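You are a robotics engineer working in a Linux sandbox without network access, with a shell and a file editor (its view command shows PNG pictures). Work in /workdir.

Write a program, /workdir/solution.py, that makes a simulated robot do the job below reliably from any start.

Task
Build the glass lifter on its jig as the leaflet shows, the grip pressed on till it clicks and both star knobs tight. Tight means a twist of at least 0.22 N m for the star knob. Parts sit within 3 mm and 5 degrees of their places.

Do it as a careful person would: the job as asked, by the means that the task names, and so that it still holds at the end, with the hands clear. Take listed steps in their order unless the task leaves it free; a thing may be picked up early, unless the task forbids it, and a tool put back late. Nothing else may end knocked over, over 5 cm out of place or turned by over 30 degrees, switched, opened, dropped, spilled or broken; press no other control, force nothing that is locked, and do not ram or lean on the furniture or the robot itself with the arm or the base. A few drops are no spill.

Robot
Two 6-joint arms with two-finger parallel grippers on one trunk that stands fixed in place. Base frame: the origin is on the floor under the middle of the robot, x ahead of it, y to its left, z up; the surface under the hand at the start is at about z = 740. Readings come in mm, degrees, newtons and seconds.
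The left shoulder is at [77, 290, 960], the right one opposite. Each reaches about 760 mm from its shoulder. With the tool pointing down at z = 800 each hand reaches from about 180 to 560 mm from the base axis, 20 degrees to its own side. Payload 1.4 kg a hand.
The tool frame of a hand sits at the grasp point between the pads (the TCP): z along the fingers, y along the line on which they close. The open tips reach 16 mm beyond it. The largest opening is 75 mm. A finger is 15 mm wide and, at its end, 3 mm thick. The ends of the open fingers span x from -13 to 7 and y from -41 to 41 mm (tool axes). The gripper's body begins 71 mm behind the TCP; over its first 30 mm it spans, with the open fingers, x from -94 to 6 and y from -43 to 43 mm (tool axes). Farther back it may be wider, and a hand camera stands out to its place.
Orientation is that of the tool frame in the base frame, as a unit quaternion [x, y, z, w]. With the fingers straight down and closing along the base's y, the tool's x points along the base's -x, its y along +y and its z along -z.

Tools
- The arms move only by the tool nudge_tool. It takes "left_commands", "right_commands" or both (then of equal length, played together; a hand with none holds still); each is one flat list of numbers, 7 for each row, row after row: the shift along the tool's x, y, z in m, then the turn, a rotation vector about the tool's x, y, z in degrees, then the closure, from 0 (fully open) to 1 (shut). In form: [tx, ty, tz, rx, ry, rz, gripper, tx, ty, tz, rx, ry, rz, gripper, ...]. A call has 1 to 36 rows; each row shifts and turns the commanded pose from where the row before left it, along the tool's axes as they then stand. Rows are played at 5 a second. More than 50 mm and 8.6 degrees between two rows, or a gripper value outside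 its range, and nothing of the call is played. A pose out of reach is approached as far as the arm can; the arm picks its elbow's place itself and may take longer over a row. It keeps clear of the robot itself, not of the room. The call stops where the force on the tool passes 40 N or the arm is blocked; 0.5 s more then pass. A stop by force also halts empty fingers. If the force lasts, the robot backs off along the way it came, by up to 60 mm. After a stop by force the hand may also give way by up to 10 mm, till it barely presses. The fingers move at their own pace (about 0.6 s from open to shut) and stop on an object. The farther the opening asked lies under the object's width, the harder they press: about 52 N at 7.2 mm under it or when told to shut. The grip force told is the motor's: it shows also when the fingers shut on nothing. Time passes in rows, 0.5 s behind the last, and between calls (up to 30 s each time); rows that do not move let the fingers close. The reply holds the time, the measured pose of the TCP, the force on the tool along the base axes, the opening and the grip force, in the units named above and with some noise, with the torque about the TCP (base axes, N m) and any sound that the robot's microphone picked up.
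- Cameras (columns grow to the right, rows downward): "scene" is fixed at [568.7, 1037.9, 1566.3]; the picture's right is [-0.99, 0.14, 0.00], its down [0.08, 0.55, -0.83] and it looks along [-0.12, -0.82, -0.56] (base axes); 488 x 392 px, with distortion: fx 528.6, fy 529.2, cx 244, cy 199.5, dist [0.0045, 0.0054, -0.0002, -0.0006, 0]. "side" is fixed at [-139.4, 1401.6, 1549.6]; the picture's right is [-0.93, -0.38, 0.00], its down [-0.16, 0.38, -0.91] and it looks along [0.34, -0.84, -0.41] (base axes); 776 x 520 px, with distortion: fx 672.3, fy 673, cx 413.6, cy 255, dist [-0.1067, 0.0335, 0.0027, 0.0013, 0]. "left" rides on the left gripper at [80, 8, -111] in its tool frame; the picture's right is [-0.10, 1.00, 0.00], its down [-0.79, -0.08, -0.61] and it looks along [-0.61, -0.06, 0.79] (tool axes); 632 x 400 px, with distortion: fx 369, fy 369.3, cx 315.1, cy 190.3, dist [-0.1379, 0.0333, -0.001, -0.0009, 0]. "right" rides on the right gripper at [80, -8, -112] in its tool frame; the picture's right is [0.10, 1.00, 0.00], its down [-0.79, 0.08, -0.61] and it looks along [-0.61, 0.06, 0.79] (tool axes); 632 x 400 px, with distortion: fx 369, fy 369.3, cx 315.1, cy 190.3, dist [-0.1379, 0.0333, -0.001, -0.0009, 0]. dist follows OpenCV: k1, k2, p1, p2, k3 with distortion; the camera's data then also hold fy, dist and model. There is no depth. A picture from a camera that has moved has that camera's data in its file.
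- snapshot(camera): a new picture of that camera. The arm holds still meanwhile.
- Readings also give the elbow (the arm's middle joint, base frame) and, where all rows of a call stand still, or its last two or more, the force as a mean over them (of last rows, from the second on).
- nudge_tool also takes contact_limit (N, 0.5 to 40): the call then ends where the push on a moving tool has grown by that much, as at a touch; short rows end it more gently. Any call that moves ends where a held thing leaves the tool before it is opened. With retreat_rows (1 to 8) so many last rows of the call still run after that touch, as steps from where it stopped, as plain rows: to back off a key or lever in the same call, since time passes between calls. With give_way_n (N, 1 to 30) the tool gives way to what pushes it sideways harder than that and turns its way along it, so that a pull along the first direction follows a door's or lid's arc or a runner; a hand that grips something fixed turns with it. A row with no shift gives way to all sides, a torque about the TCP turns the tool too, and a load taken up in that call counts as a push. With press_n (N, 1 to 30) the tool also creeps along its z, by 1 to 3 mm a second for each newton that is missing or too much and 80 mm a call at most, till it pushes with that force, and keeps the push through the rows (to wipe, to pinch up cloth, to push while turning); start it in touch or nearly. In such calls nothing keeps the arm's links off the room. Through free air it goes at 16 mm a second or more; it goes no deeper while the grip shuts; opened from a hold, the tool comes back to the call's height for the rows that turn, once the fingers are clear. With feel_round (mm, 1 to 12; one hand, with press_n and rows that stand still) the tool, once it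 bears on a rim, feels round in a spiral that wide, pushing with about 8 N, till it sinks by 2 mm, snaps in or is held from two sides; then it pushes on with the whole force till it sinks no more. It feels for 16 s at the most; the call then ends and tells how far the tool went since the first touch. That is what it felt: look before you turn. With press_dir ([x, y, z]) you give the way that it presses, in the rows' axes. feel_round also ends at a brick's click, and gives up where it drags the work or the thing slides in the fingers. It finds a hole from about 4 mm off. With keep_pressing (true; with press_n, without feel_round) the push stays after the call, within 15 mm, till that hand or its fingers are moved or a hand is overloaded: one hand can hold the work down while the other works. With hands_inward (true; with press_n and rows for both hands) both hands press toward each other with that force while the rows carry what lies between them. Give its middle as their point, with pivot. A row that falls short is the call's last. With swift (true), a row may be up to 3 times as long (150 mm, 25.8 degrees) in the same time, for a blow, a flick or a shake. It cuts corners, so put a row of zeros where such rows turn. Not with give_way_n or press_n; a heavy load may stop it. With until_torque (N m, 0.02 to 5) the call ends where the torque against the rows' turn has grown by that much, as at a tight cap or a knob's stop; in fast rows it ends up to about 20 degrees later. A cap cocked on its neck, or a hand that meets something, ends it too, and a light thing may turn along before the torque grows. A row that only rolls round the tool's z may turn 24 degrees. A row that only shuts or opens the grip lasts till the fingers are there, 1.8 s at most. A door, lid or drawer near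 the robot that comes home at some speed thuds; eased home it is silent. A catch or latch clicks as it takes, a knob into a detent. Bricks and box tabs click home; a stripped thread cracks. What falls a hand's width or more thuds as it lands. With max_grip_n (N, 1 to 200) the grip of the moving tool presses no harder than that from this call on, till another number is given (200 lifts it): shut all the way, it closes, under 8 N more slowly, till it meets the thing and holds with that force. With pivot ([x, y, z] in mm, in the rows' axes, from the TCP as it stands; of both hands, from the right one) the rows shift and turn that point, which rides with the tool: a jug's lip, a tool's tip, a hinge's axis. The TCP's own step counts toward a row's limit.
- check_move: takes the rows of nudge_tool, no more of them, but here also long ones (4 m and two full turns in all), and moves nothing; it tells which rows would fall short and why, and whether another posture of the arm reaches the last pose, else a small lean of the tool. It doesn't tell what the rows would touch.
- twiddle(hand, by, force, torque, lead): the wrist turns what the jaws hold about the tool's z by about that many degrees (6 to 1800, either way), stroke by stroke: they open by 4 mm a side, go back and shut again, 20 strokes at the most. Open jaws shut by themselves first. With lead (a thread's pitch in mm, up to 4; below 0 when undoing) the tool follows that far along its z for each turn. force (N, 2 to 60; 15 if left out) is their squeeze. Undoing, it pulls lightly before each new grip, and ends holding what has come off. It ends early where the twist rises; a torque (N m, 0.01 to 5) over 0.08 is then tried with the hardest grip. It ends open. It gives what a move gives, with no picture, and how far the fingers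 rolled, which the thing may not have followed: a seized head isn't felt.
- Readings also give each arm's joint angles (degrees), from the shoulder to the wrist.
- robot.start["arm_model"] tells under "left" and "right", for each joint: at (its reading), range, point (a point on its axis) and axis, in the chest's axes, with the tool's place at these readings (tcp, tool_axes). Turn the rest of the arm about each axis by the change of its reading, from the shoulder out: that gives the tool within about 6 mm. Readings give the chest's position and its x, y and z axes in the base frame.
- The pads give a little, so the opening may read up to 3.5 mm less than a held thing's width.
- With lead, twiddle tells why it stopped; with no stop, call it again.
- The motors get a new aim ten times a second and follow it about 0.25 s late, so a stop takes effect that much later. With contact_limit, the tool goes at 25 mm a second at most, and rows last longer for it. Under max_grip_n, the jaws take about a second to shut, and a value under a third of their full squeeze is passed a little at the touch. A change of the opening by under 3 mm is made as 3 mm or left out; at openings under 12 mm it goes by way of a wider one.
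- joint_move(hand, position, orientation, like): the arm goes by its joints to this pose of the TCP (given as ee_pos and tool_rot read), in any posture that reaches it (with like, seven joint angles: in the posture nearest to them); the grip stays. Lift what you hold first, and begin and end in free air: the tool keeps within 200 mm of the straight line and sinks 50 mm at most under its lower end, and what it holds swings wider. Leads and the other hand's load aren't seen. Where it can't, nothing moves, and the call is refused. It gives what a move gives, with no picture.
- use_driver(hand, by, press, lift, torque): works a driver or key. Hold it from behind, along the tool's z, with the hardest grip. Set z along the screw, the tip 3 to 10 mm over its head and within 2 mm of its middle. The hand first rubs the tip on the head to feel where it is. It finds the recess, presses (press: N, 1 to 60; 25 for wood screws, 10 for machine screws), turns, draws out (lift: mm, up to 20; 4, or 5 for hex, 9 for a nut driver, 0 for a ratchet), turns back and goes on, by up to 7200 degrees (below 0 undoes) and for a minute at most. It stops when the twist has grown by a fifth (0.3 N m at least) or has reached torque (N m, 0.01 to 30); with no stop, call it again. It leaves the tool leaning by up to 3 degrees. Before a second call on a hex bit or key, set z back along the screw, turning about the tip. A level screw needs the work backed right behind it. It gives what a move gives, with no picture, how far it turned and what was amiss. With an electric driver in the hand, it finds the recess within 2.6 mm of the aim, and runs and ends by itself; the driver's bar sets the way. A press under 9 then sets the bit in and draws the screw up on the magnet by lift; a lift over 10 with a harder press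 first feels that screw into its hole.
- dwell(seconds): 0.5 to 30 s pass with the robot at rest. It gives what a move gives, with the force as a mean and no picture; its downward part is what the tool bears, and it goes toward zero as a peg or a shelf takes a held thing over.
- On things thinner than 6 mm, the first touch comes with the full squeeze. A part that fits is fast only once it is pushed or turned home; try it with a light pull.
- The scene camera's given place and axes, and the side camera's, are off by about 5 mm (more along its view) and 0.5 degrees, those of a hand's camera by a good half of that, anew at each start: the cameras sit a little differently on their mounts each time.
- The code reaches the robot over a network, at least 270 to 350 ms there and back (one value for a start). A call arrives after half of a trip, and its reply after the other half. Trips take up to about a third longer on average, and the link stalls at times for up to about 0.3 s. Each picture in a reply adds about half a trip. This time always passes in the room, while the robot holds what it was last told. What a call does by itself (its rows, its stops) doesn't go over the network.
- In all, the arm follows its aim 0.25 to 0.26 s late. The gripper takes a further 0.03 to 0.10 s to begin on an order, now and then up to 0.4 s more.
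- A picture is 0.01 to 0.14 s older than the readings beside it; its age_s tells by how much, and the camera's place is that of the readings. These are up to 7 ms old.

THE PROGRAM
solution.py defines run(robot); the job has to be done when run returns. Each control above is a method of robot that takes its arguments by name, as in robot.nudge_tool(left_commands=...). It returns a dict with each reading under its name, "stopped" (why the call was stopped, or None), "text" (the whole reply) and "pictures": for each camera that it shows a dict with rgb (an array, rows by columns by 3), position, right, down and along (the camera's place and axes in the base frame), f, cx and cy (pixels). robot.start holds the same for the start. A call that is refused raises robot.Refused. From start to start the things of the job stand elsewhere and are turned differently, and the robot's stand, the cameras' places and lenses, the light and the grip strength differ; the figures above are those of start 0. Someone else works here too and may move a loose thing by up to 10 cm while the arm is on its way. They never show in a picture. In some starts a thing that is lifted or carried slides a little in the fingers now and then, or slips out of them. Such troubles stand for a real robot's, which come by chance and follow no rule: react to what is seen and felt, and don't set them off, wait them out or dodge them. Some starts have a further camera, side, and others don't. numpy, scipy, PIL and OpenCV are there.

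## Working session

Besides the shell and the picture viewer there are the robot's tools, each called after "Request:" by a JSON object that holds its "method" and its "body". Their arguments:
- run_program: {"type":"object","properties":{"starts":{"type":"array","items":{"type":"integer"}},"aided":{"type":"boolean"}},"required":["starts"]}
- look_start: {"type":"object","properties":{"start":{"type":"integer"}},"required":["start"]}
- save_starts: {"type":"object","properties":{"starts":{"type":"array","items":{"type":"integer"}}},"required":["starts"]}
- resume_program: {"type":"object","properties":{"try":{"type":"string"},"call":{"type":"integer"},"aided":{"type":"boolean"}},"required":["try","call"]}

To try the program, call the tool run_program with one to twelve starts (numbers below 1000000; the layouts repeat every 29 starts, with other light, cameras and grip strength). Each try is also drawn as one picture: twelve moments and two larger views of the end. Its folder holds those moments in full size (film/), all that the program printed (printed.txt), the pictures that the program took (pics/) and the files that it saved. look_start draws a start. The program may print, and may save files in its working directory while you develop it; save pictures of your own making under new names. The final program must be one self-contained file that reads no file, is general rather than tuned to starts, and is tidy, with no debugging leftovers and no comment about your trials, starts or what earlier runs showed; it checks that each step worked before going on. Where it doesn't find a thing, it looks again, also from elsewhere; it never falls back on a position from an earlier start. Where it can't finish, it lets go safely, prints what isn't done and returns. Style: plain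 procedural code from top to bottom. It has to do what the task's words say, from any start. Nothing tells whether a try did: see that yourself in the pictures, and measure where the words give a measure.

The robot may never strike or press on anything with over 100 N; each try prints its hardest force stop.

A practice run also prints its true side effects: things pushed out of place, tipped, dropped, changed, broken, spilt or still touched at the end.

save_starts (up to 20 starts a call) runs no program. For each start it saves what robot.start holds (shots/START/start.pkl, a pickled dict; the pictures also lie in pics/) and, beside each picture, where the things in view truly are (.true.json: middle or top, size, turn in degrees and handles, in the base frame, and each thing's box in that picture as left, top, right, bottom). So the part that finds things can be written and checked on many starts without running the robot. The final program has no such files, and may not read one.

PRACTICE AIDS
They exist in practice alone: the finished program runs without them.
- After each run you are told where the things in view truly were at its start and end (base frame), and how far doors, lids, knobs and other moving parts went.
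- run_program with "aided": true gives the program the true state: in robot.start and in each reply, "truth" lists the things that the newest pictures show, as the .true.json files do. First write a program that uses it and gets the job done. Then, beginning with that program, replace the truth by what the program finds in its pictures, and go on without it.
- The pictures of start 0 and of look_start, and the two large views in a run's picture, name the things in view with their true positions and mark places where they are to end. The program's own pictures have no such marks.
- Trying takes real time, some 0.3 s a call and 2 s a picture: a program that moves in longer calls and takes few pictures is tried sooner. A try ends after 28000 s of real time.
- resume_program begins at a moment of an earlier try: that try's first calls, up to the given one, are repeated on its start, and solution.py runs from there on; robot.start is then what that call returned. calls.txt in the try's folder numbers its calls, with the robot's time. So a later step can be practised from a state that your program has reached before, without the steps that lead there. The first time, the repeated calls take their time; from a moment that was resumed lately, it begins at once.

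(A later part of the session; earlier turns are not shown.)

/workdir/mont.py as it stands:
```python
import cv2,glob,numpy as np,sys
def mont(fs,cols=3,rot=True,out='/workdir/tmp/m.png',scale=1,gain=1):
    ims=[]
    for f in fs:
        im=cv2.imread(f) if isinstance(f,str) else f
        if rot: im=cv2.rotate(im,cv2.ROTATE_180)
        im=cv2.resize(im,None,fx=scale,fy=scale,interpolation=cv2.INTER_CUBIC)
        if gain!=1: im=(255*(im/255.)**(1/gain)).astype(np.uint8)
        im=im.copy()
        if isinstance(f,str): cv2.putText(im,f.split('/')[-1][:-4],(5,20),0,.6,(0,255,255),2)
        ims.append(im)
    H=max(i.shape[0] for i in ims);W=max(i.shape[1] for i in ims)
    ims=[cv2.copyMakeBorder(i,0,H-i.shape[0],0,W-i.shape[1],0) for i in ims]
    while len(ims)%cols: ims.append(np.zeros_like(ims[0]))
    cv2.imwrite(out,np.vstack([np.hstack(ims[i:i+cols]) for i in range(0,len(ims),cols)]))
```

View /workdir/tmp/m.png

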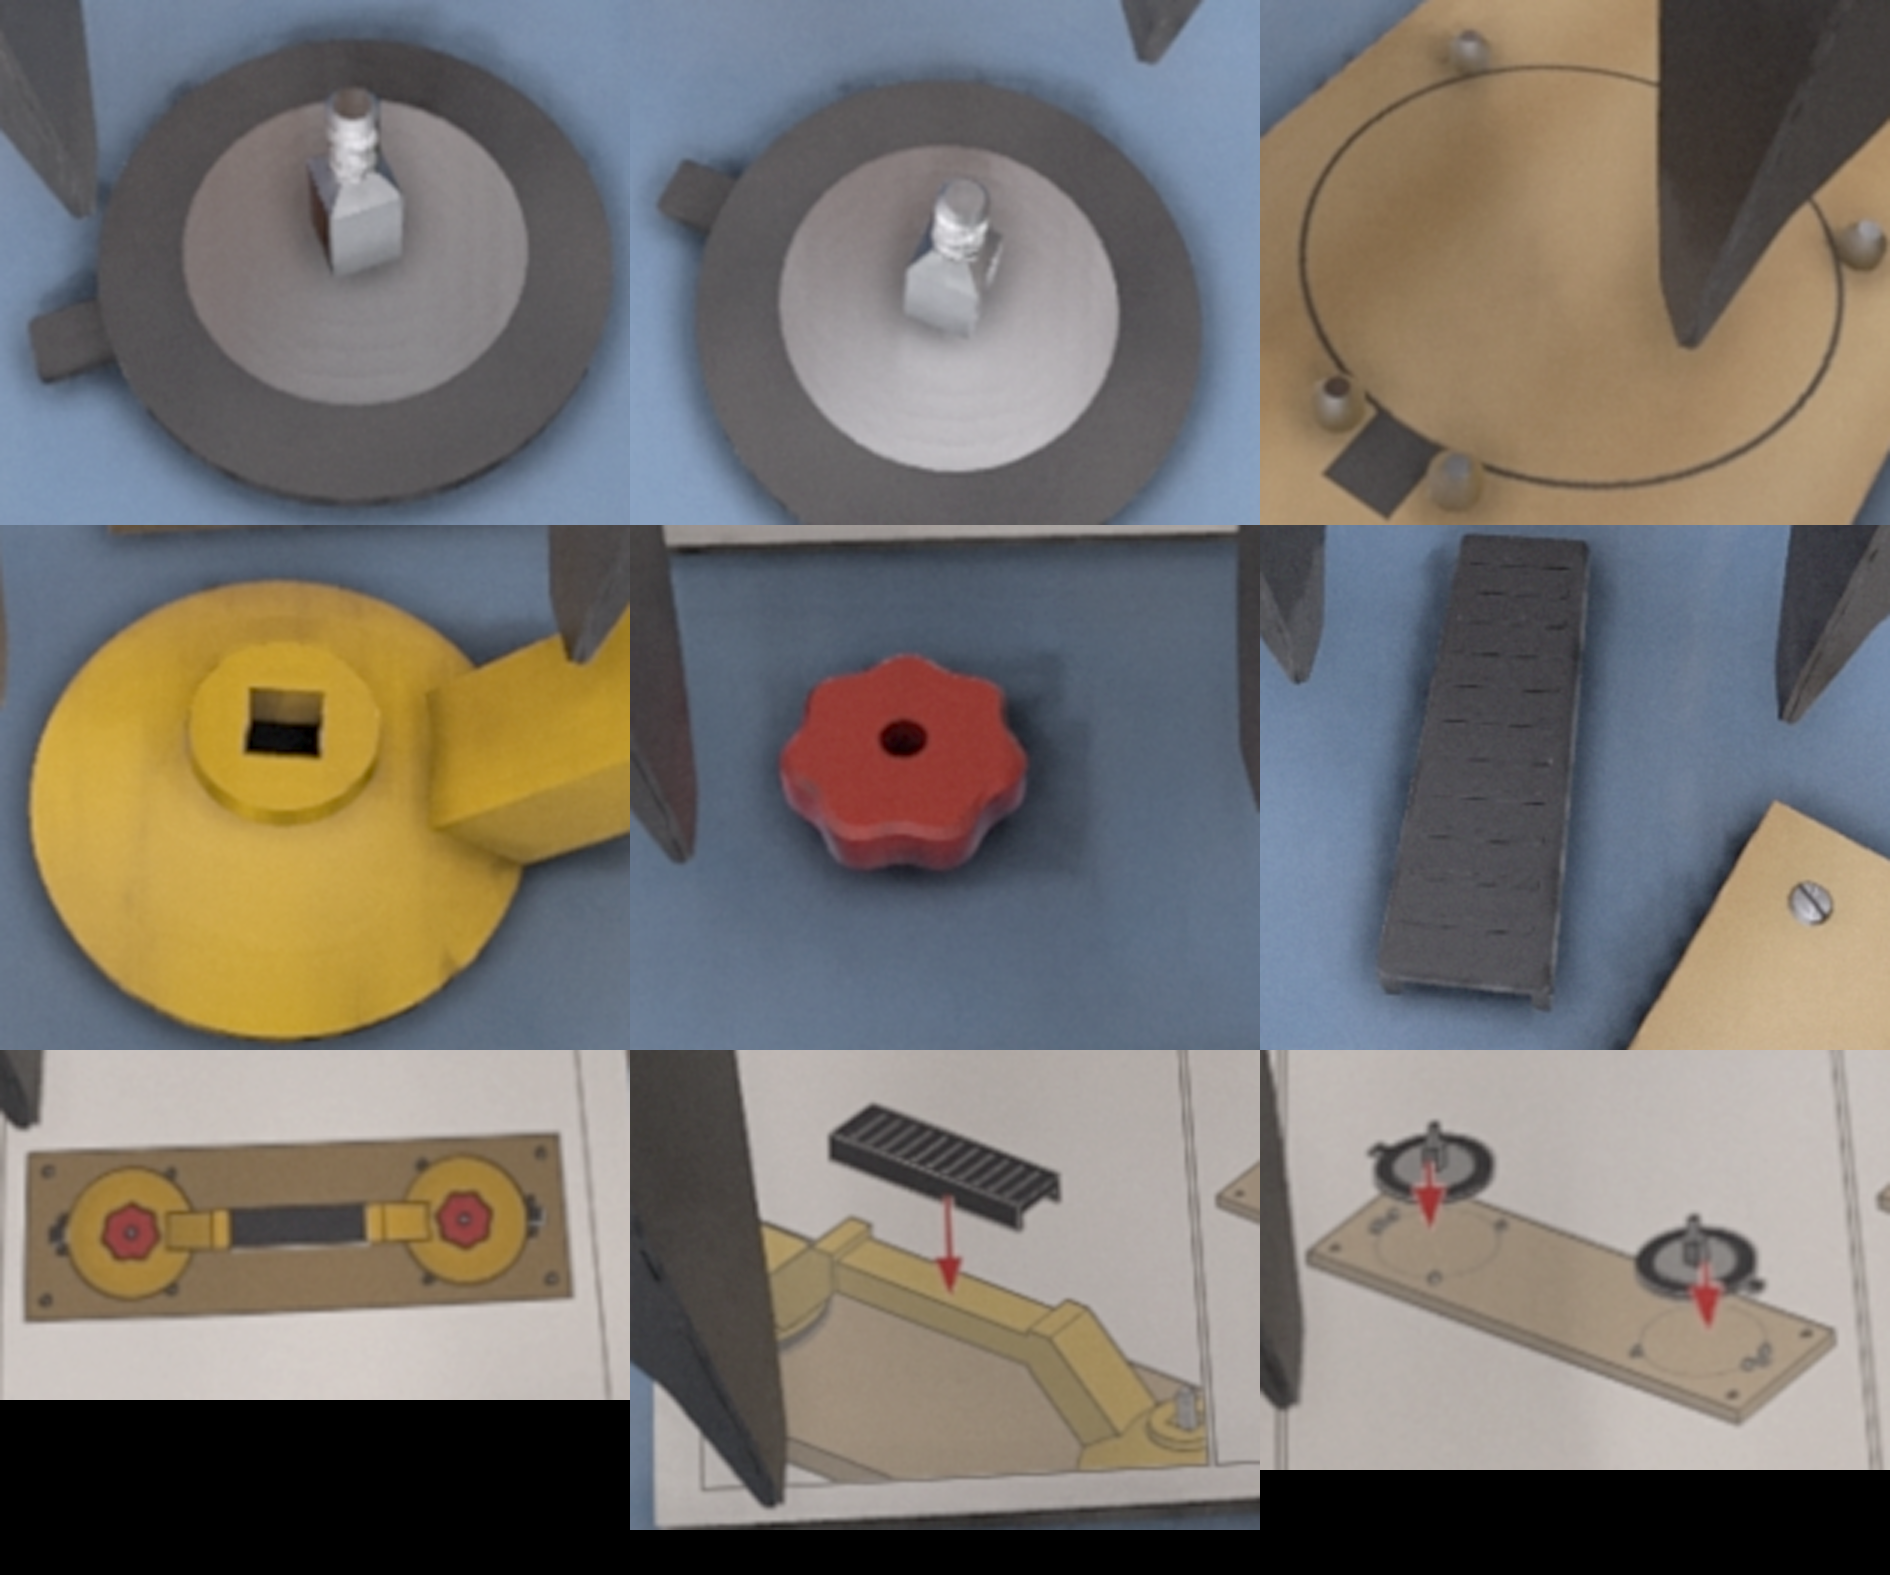

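View /workdir/runs/003_start1/film.png

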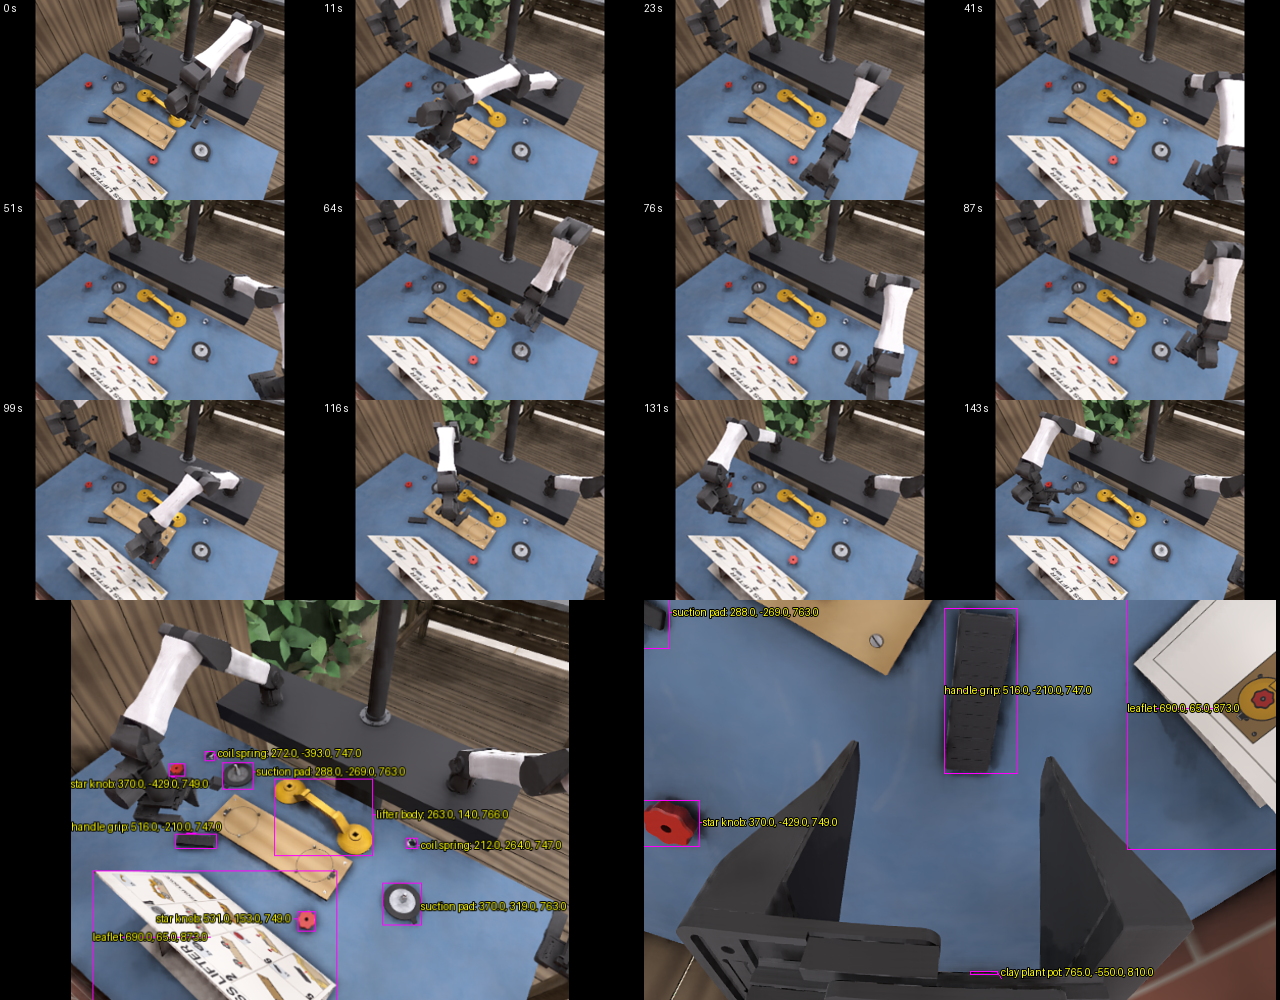

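```bash
cd /workdir; cat > kin0.py <<'EOF'
import pickle,numpy as np
from scipy.spatial.transform import Rotation as Rot
np.set_printoptions(precision=3,suppress=True,linewidth=160)
for s in (0,1,7,12):
  d=pickle.load(open(f'shots/{s}/start.pkl','rb'))
  print(s,d['chest position'],d['chest axes'])
  for h in('left','right'):
    m=d['arm_model'][h]; idx=[0,1,3,4,5,6]
    P=np.array(m['point'])[idx]; A=np.array(m['axis'])[idx]; q=np.radians(m['at'])[idx]
    t=np.array(m['tcp']); T=np.array(m['tool_axes']).T
    ref=np.radians([0,0,90,90,90,0])
    for i in range(6):
        R=Rot.from_rotvec(A[i]/np.linalg.norm(A[i])*(ref[i]-q[i])).as_matrix()
        P[i+1:]=(P[i+1:]-P[i])@R.T+P[i]; A[i+1:]=A[i+1:]@R.T; t=R@(t-P[i])+P[i]; T=R@T
    print(h,P.round(1).tolist(),A.round(3).tolist(),t.round(1),T.round(3).tolist())
    p=d['pictures'][h]; R=Rot.from_quat(d[h+'_tool_rot']).as_matrix()
    T=np.array(m['tool_axes']).T
    print('  cam',T.T@(p['position']-np.array(d[h+'_ee_pos'])),(T.T@np.array([p['right'],p['down'],p['along']]).T).T.round(4).tolist(),p['f'],p['fy'],p['cx'],p['cy'],p['dist'])
EOF
python3 kin0.py
```

```text
0 [-0.0, 0.1, 960.1] [[1.0, 0.0, 0.0], [0.0, 1.0, 0.0], [0.0, 0.0, 1.0]]
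left [[60.0, 300.0, -40.9], [80.0, 299.9, -0.0], [80.0, 300.0, 264.0], [325.0, 300.0, 323.9], [364.5, 300.0, 250.0], [325.1, 300.0, 214.7]] [[0.0, 0.0, -1.0], [0.0, 1.0, 0.0], [0.0, 1.0, 0.0], [0.0, 1.0, 0.0], [1.0, -0.0, -0.0], [-0.0, -0.0, 1.0]] [281.  300.   83.7] [[-1.0, -0.0, 0.0], [0.0, 1.0, 0.0], [0.0, 0.0, -1.0]]
  cam [  80.396    7.348 -111.699] [[-0.0984, 0.9952, -0.0005], [-0.7874, -0.0782, -0.6116], [-0.6087, -0.0597, 0.7912]] 369.0 369.3 315.1 190.3 [-0.138  0.033 -0.001 -0.001  0.   ]
right [[60.0, -300.0, -40.9], [80.0, -300.0, 0.0], [80.1, -300.0, 264.0], [325.0, -300.0, 324.0], [364.6, -300.0, 250.0], [325.0, -300.0, 214.6]] [[0.0, 0.0, 1.0], [0.0, 1.0, 0.0], [0.0, 1.0, -0.0], [0.0, 1.0, -0.0], [-1.0, 0.0, 0.0], [-0.0, -0.0, -1.0]] [ 281.  -300.    83.6] [[-1.0, 0.0, -0.0], [0.0, 1.0, -0.0], [0.0, -0.0, -1.0]]
  cam [  80.544   -8.712 -111.517] [[0.0967, 0.9953, -0.0002], [-0.7875, 0.0762, -0.6117], [-0.6088, 0.0594, 0.791]] 369.0 369.3 315.1 190.3 [-0.138  0.033 -0.001 -0.001  0.   ]
1 [0.1, 0.0, 960.1] [[1.0, 0.0004, 0.0], [-0.0004, 1.0, 0.0], [0.0, 0.0, 1.0]]
left [[60.0, 300.0, -40.9], [80.0, 299.9, 0.0], [80.0, 300.0, 264.0], [325.1, 299.9, 324.0], [364.5, 300.0, 250.0], [325.0, 300.0, 214.7]] [[0.0, 0.0, -1.0], [0.0, 1.0, 0.0], [0.0, 1.0, 0.0], [0.0, 1.0, -0.0], [1.0, -0.0, -0.0], [0.0, -0.0, 1.0]] [280.9 300.   83.8] [[-1.0, 0.0, -0.0], [0.0, 1.0, 0.0], [0.0, 0.0, -1.0]]
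  cam [  81.08     7.938 -111.941] [[-0.0972, 0.9954, 0.0015], [-0.7867, -0.076, -0.6126], [-0.6096, -0.0606, 0.7903]] 369.0 369.3 315.1 190.3 [-0.138  0.033 -0.001 -0.001  0.   ]
right [[60.0, -300.0, -40.9], [80.0, -300.0, 0.0], [80.0, -300.0, 264.0], [325.0, -300.0, 324.0], [364.5, -300.0, 250.0], [325.0, -300.0, 214.7]] [[0.0, 0.0, 1.0], [0.0, 1.0, 0.0], [0.0, 1.0, 0.0], [0.0, 1.0, 0.0], [-1.0, 0.0, 0.0], [0.0, -0.0, -1.0]] [ 281.  -300.    83.7] [[-1.0, 0.0, 0.0], [0.0, 1.0, -0.0], [0.0, -0.0, -1.0]]
  cam [  80.931   -7.979 -111.102] [[0.0976, 0.9953, 0.0015], [-0.7866, 0.0781, -0.6124], [-0.6097, 0.0586, 0.7904]] 369.0 369.3 315.1 190.3 [-0.138  0.033 -0.001 -0.001  0.   ]
7 [-0.1, -0.0, 960.0] [[1.0, 0.0004, 0.0], [-0.0004, 1.0, 0.0], [0.0, 0.0, 1.0]]
left [[60.0, 300.0, -40.9], [80.0, 300.0, 0.0], [80.0, 300.0, 264.0], [325.0, 300.0, 324.1], [364.5, 300.0, 250.0], [325.0, 300.0, 214.7]] [[0.0, 0.0, -1.0], [-0.0, 1.0, 0.0], [-0.0, 1.0, -0.0], [-0.0, 1.0, -0.0], [1.0, 0.0, 0.0], [-0.0, 0.0, 1.0]] [280.9 300.   83.7] [[-1.0, -0.0, 0.0], [-0.0, 1.0, -0.0], [-0.0, -0.0, -1.0]]
  cam [  79.251    8.301 -111.989] [[-0.0948, 0.9954, 0.0003], [-0.7872, -0.0747, -0.6124], [-0.6095, -0.0583, 0.7907]] 369.0 369.3 315.1 190.3 [-0.138  0.033 -0.001 -0.001  0.   ]
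right [[60.0, -300.0, -40.9], [80.0, -299.9, 0.0], [80.0, -299.9, 264.0], [324.9, -300.0, 324.0], [364.5, -300.0, 250.0], [325.0, -300.1, 214.7]] [[0.0, 0.0, 1.0], [0.0, 1.0, 0.0], [0.0, 1.0, -0.0], [0.0, 1.0, 0.0], [-1.0, 0.0, -0.0], [-0.0, 0.0, -1.0]] [ 281.  -300.    83.7] [[-1.0, 0.0, -0.0], [0.0, 1.0, 0.0], [-0.0, 0.0, -1.0]]
  cam [  79.318   -7.097 -111.295] [[0.1, 0.995, 0.0003], [-0.7866, 0.0793, -0.6123], [-0.6092, 0.061, 0.7907]] 369.0 369.3 315.1 190.3 [-0.138  0.033 -0.001 -0.001  0.   ]
12 [-0.1, -0.1, 960.1] [[1.0, 0.0004, 0.0], [-0.0004, 1.0, 0.0], [0.0, 0.0, 1.0]]
left [[60.0, 300.0, -40.9], [80.0, 300.0, 0.0], [80.0, 299.9, 264.0], [325.1, 300.0, 324.0], [364.5, 300.0, 250.0], [325.0, 299.9, 214.7]] [[0.0, 0.0, -1.0], [0.0, 1.0, 0.0], [0.0, 1.0, -0.0], [0.0, 1.0, -0.0], [1.0, -0.0, -0.0], [0.0, -0.0, 1.0]] [281.  300.   83.7] [[-1.0, 0.0, -0.0], [0.0, 1.0, 0.0], [0.0, -0.0, -1.0]]
  cam [  80.592    7.711 -111.65 ] [[-0.0978, 0.9951, -0.0], [-0.7872, -0.0773, -0.6118], [-0.6088, -0.0598, 0.7911]] 369.0 369.3 315.1 190.3 [-0.138  0.033 -0.001 -0.001  0.   ]
right [[60.0, -300.0, -40.9], [80.0, -300.0, 0.0], [80.0, -299.9, 264.0], [324.9, -300.0, 324.0], [364.4, -300.0, 249.9], [325.0, -300.0, 214.7]] [[0.0, 0.0, 1.0], [0.0, 1.0, 0.0], [0.0, 1.0, 0.0], [0.0, 1.0, 0.0], [-1.0, 0.0, 0.0], [-0.0, 0.0, -1.0]] [ 281.  -300.    83.7] [[-1.0, 0.0, -0.0], [0.0, 1.0, 0.0], [0.0, 0.0, -1.0]]
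  cam [  80.391   -8.04  -111.662] [[0.0975, 0.9952, -0.0003], [-0.7874, 0.0769, -0.6116], [-0.6087, 0.0598, 0.7912]] 369.0 369.3 315.1 190.3 [-0.138  0.033 -0.001 -0.001  0.   ]
```

```bash
cd /workdir; python3 -c "
from mont import *
import pickle
for k in range(2):
  ims=[]
  for s in range(k*10,k*10+10):
    d=pickle.load(open(f'shots/{s}/start.pkl','rb'))
    for h in ('left','right'):
        im=cv2.rotate(d['pictures'][h]['rgb'][:,:,::-1],cv2.ROTATE_180).copy(); cv2.putText(im,f'{s} {h}',(5,25),0,1,(0,255,255),2); ims.append(im)
  mont(ims,cols=4,rot=False,scale=.78,out=f'tmp/m{k}.png')
"
```

```text
(no output)
```

View /workdir/tmp/m0.png

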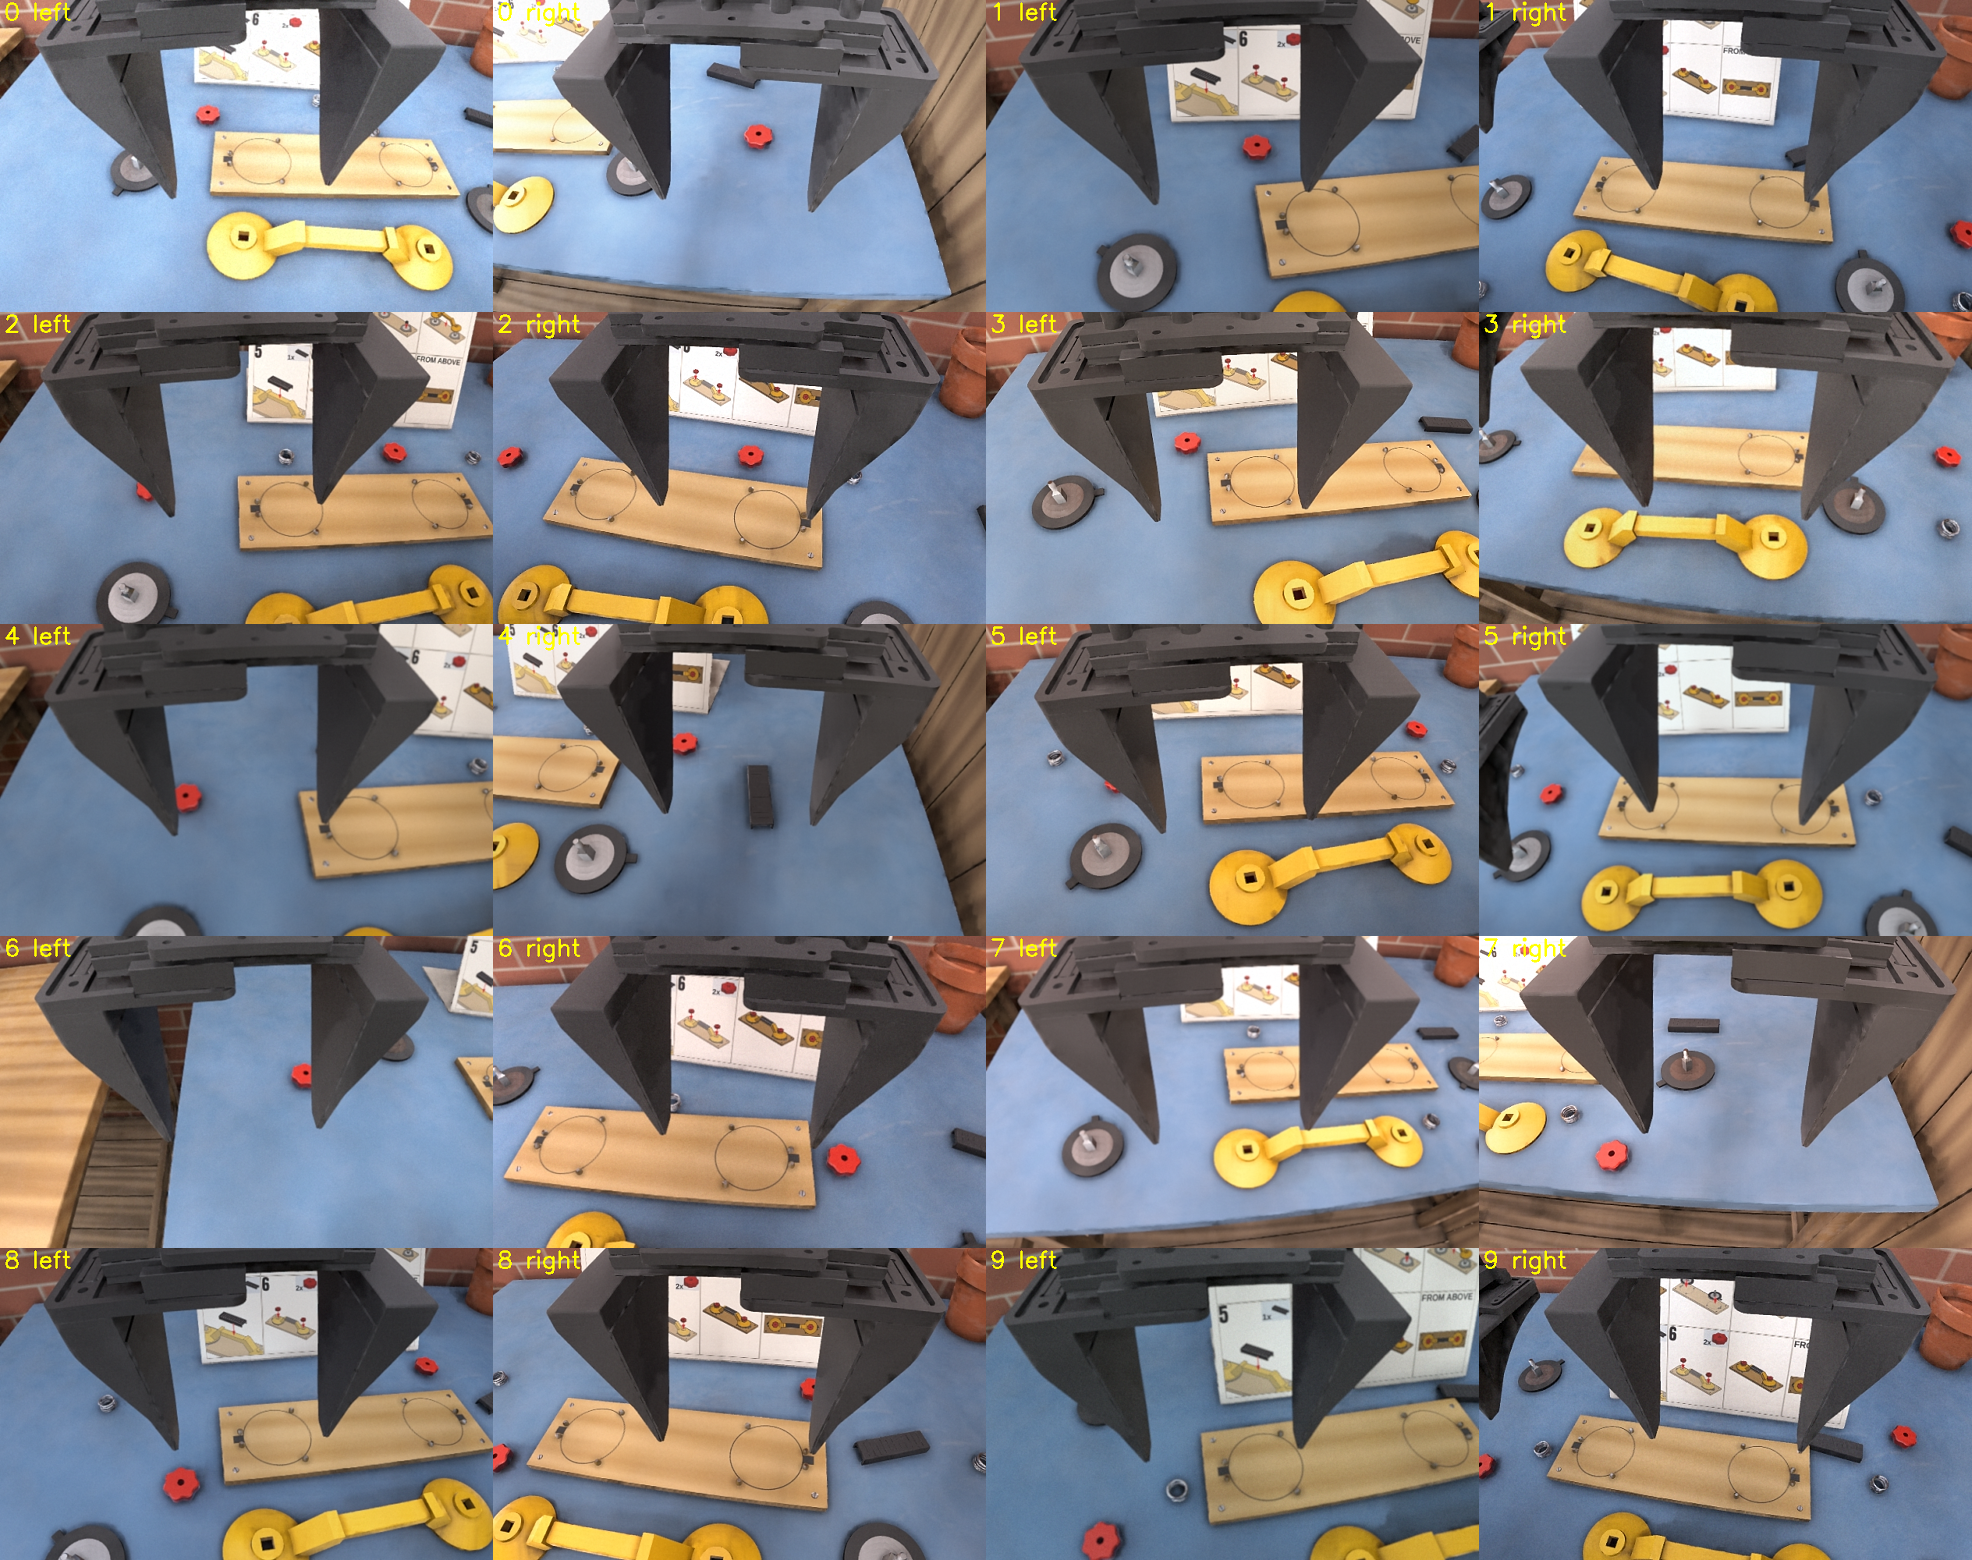

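View /workdir/tmp/m1.png

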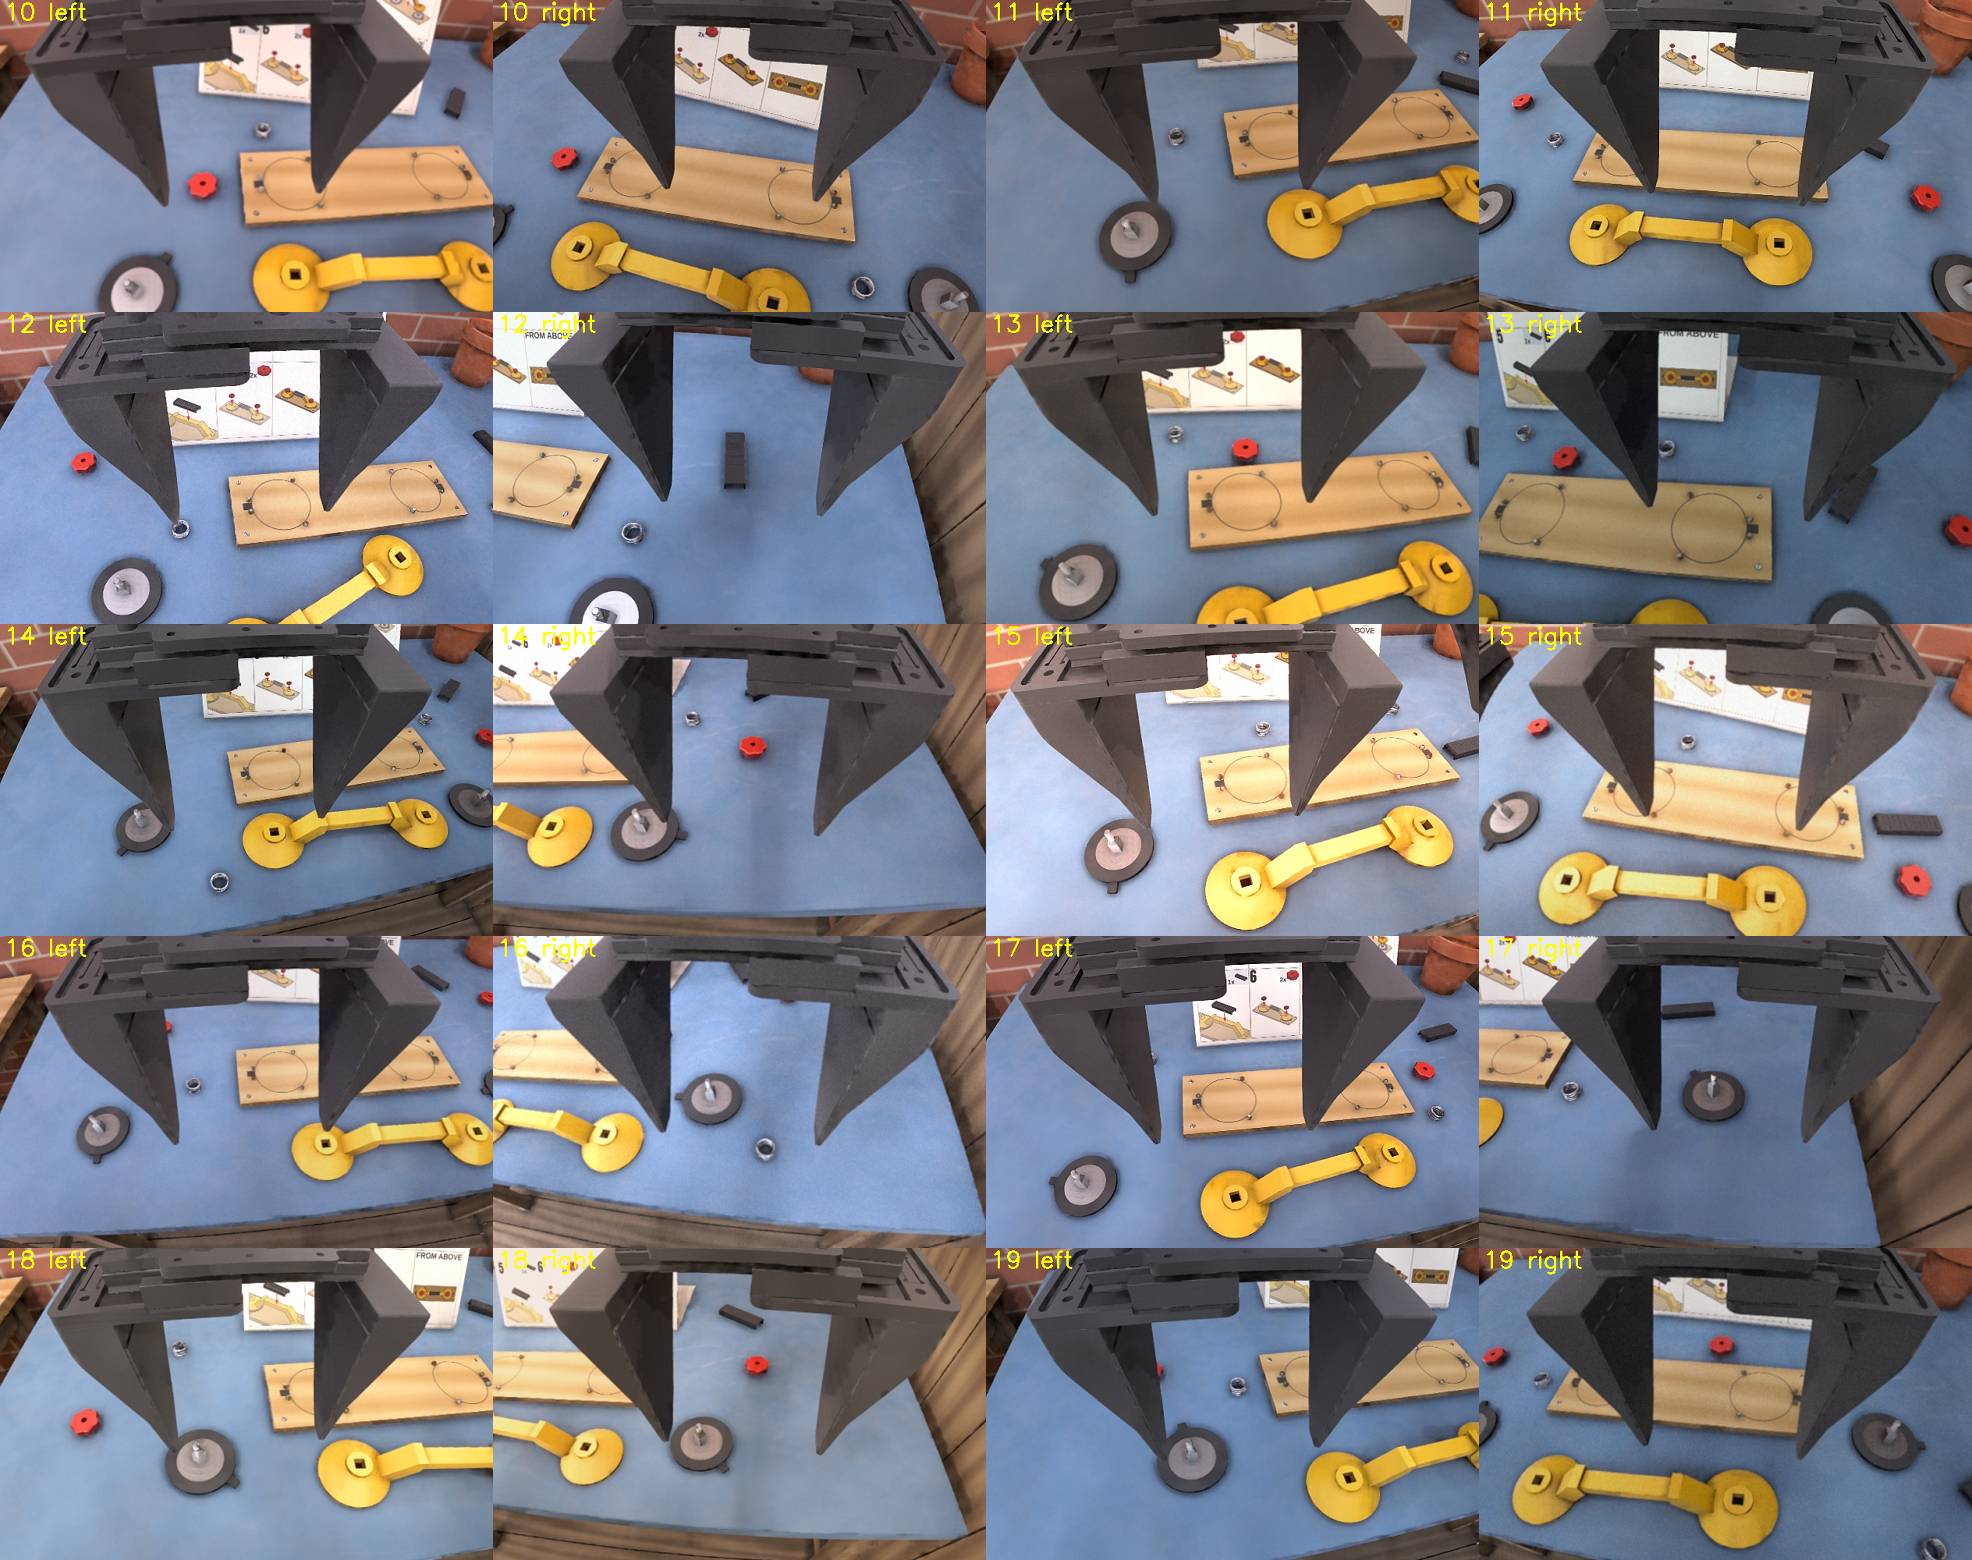

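```bash
cd /workdir; cat > kin.py <<'EOF'
import numpy as np, pickle, time
import cv2
from scipy.spatial.transform import Rotation as Rot
np.set_printoptions(precision=2,suppress=True,linewidth=200)
HANDS=('left','right')
SIDE={'left':1.0,'right':-1.0}
FLIP=np.diag([-1.0,1.0,-1.0])
def rx(a):
    c,s=np.cos(np.radians(a)),np.sin(np.radians(a)); return np.array([[1,0,0],[0,c,-s],[0,s,c]])
def ry(a):
    c,s=np.cos(np.radians(a)),np.sin(np.radians(a)); return np.array([[c,0,s],[0,1,0],[-s,0,c]])
def rz(a):
    c,s=np.cos(np.radians(a)),np.sin(np.radians(a)); return np.array([[c,-s,0],[s,c,0],[0,0,1]])
def frame(R,p):
    T=np.eye(4); T[:3,:3]=R; T[:3,3]=p; return T
def inv(T): return frame(T[:3,:3].T,-T[:3,:3].T@T[:3,3])
def rotvec(R): return np.degrees(cv2.Rodrigues(np.ascontiguousarray(R))[0].ravel()) if False else np.degrees(Rot.from_matrix(R).as_rotvec())
def rotm(v): return cv2.Rodrigues(np.radians(np.asarray(v,float)))[0]
def chain(h,a):
    R1=rz(a[0]); p1=np.array([60,300*SIDE[h],960.]); p2=p1+R1@[20,0,0]
    R2=R1@ry(a[1]); p3=p2+R2@[0,0,264]
    R3=R2@ry(a[2]); p4=p3+R3@[245,0,60]
    R4=R3@ry(a[3]); p5=p4+R4@[0,0,-74]
    R5=R4@rx(a[4]); R6=R5@rz(a[5]); t=p5+R6@[-44,0,-166.3]
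    return np.array([p1,p2,p3,p4,p5,p5]),np.array([R1[:,2],R1[:,1],R1[:,1],R1[:,1],R4[:,0],R5[:,2]]),frame(R6@FLIP,t)
def fk(h,a): return chain(h,a)[2]
LO=np.array([-148,-88,-88,-178,-88,-118.]);HI=np.array([148,118,85,-2,88,118.])
def ik(h,T):
    R=T[:3,:3]@FLIP; w=T[:3,3]-R@[-44,0,-166.3]-[60,300*SIDE[h],960]
    a1=np.degrees(np.arctan2(w[1],w[0])); M=rz(-a1)@R
    a5=np.degrees(np.arcsin(-M[1,2])); phi=np.degrees(np.arctan2(M[0,2],M[2,2])); a6=np.degrees(np.arctan2(M[1,0],M[1,1]))
    u=rz(-a1)@w+ry(phi)@[0,0,74]-[20,0,0]; d=np.hypot(u[0],u[2]); L=np.hypot(245,60)
    c=(d*d-264**2-L*L)/(2*264*L)
    if abs(c)>1: return None
    e=np.arccos(c); a2=np.degrees(np.arctan2(u[0],u[2])-np.arctan2(L*np.sin(e),264+L*np.cos(e)))
    a3=np.degrees(e-np.arctan2(245,60))
    return np.array([a1,a2,a3,phi-a2-a3,a5,a6])
def read_q(r,h):
    q=np.array(r[h+'_joint angles'])[[0,1,3,4,5,6]]; s=SIDE[h]
    return np.array([-s*q[0],q[1],q[2]-90,q[3]-90,s*(q[4]-90),s*q[5]])
def read_T(r,h): return frame(Rot.from_quat(r[h+'_tool_rot']).as_matrix(),r[h+'_ee_pos'])
def jac(h,a):
    P,A,T=chain(h,a); return np.vstack([np.radians(1)*np.cross(A,T[:3,3]-P).T,A.T])
def fine_q(r,h):
    q=read_q(r,h); P,A,T=chain(h,q); Tm=read_T(r,h); J=jac(h,q)
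    Je=np.zeros((3,6)); Je[:,:2]=np.radians(1)*np.cross(A[:2],P[2]-P[:2]).T
    M=np.vstack([np.eye(6)/.03,J[:3]/.1,J[3:]/.06,Je/.15])
    b=np.r_[np.zeros(6),(Tm[:3,3]-T[:3,3])/.1,rotvec(Tm[:3,:3]@T[:3,:3].T)/.06,(np.array(r[h+'_elbow'])-P[2])/.15]
    return q+np.linalg.lstsq(M,b,rcond=None)[0]
def tool(p,yaw=0,pitch=0): return frame(rz(yaw)@ry(-pitch)@FLIP,p)
def row(T0,T1,g):
    D=inv(T0)@T1; return [float(x) for x in (*(D[:3,3]/1000),*rotvec(D[:3,:3]),g)]
class Logged:
    def __init__(s,robot): s._r=robot; s.start=robot.start; s.Refused=robot.Refused; s.log=[('start',{},dict(robot.start))]
    def __getattr__(s,n):
        f=getattr(s._r,n)
        def call(**k):
            r=f(**k); s.log.append((n,k,dict(r))); return r
        return call
    def save(s): pickle.dump(s.log,open('log.pkl','wb'))
EOF
cat > solution.py <<'EOF'
exec(open('/workdir/kin.py').read())
def run(robot):
    robot=Logged(robot); rng=np.random.default_rng(0)
    cmd={}; data=[]
    for h in HANDS:
        T=tool([330,300*SIDE[h],920])
        r=robot.joint_move(hand=h,position=T[:3,3].tolist(),orientation=Rot.from_matrix(T[:3,:3]).as_quat().tolist())
        cmd[h]=ik(h,T); print(h,cmd[h],fine_q(r,h)-cmd[h],read_q(r,h)-cmd[h],r['time'])
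    print(r['text'])
    def go(tgt,n=None,tag=''):
        n=n or int(max(1,max(np.ceil(np.abs(tgt[h]-cmd[h]).max()/3) for h in HANDS)))
        k={}
        for h in HANDS:
            Ts=[fk(h,cmd[h]+(tgt[h]-cmd[h])*i/n) for i in range(n+1)]
            k[h+'_commands']=sum([row(Ts[i],Ts[i+1],0) for i in range(n)],[])
        r=robot.nudge_tool(**k); cmd.update(tgt)
        data.append((tag,n,dict(cmd),{h:fine_q(r,h) for h in HANDS},r))
        return r
    for p,pitch in (([330,300,920],0),([500,300,850],10),([300,300,830],0)):
        go({h:ik(h,tool(np.array(p)*[1,SIDE[h],1],0,pitch)) for h in HANDS},tag='big')
        sg=np.array([1,1,-1,1,1,1.])
        for d in [3]+[-.4]*10+[.2]*14+[0,0,-3,1,1,-2,2]:
            go({h:cmd[h]+d*sg for h in HANDS},tag=str(d))
        r=robot.dwell(seconds=5); data.append(('dwell',0,dict(cmd),{h:fine_q(r,h) for h in HANDS},r))
    pickle.dump(data,open('data.pkl','wb'))
EOF
```

```text
(no output)
```

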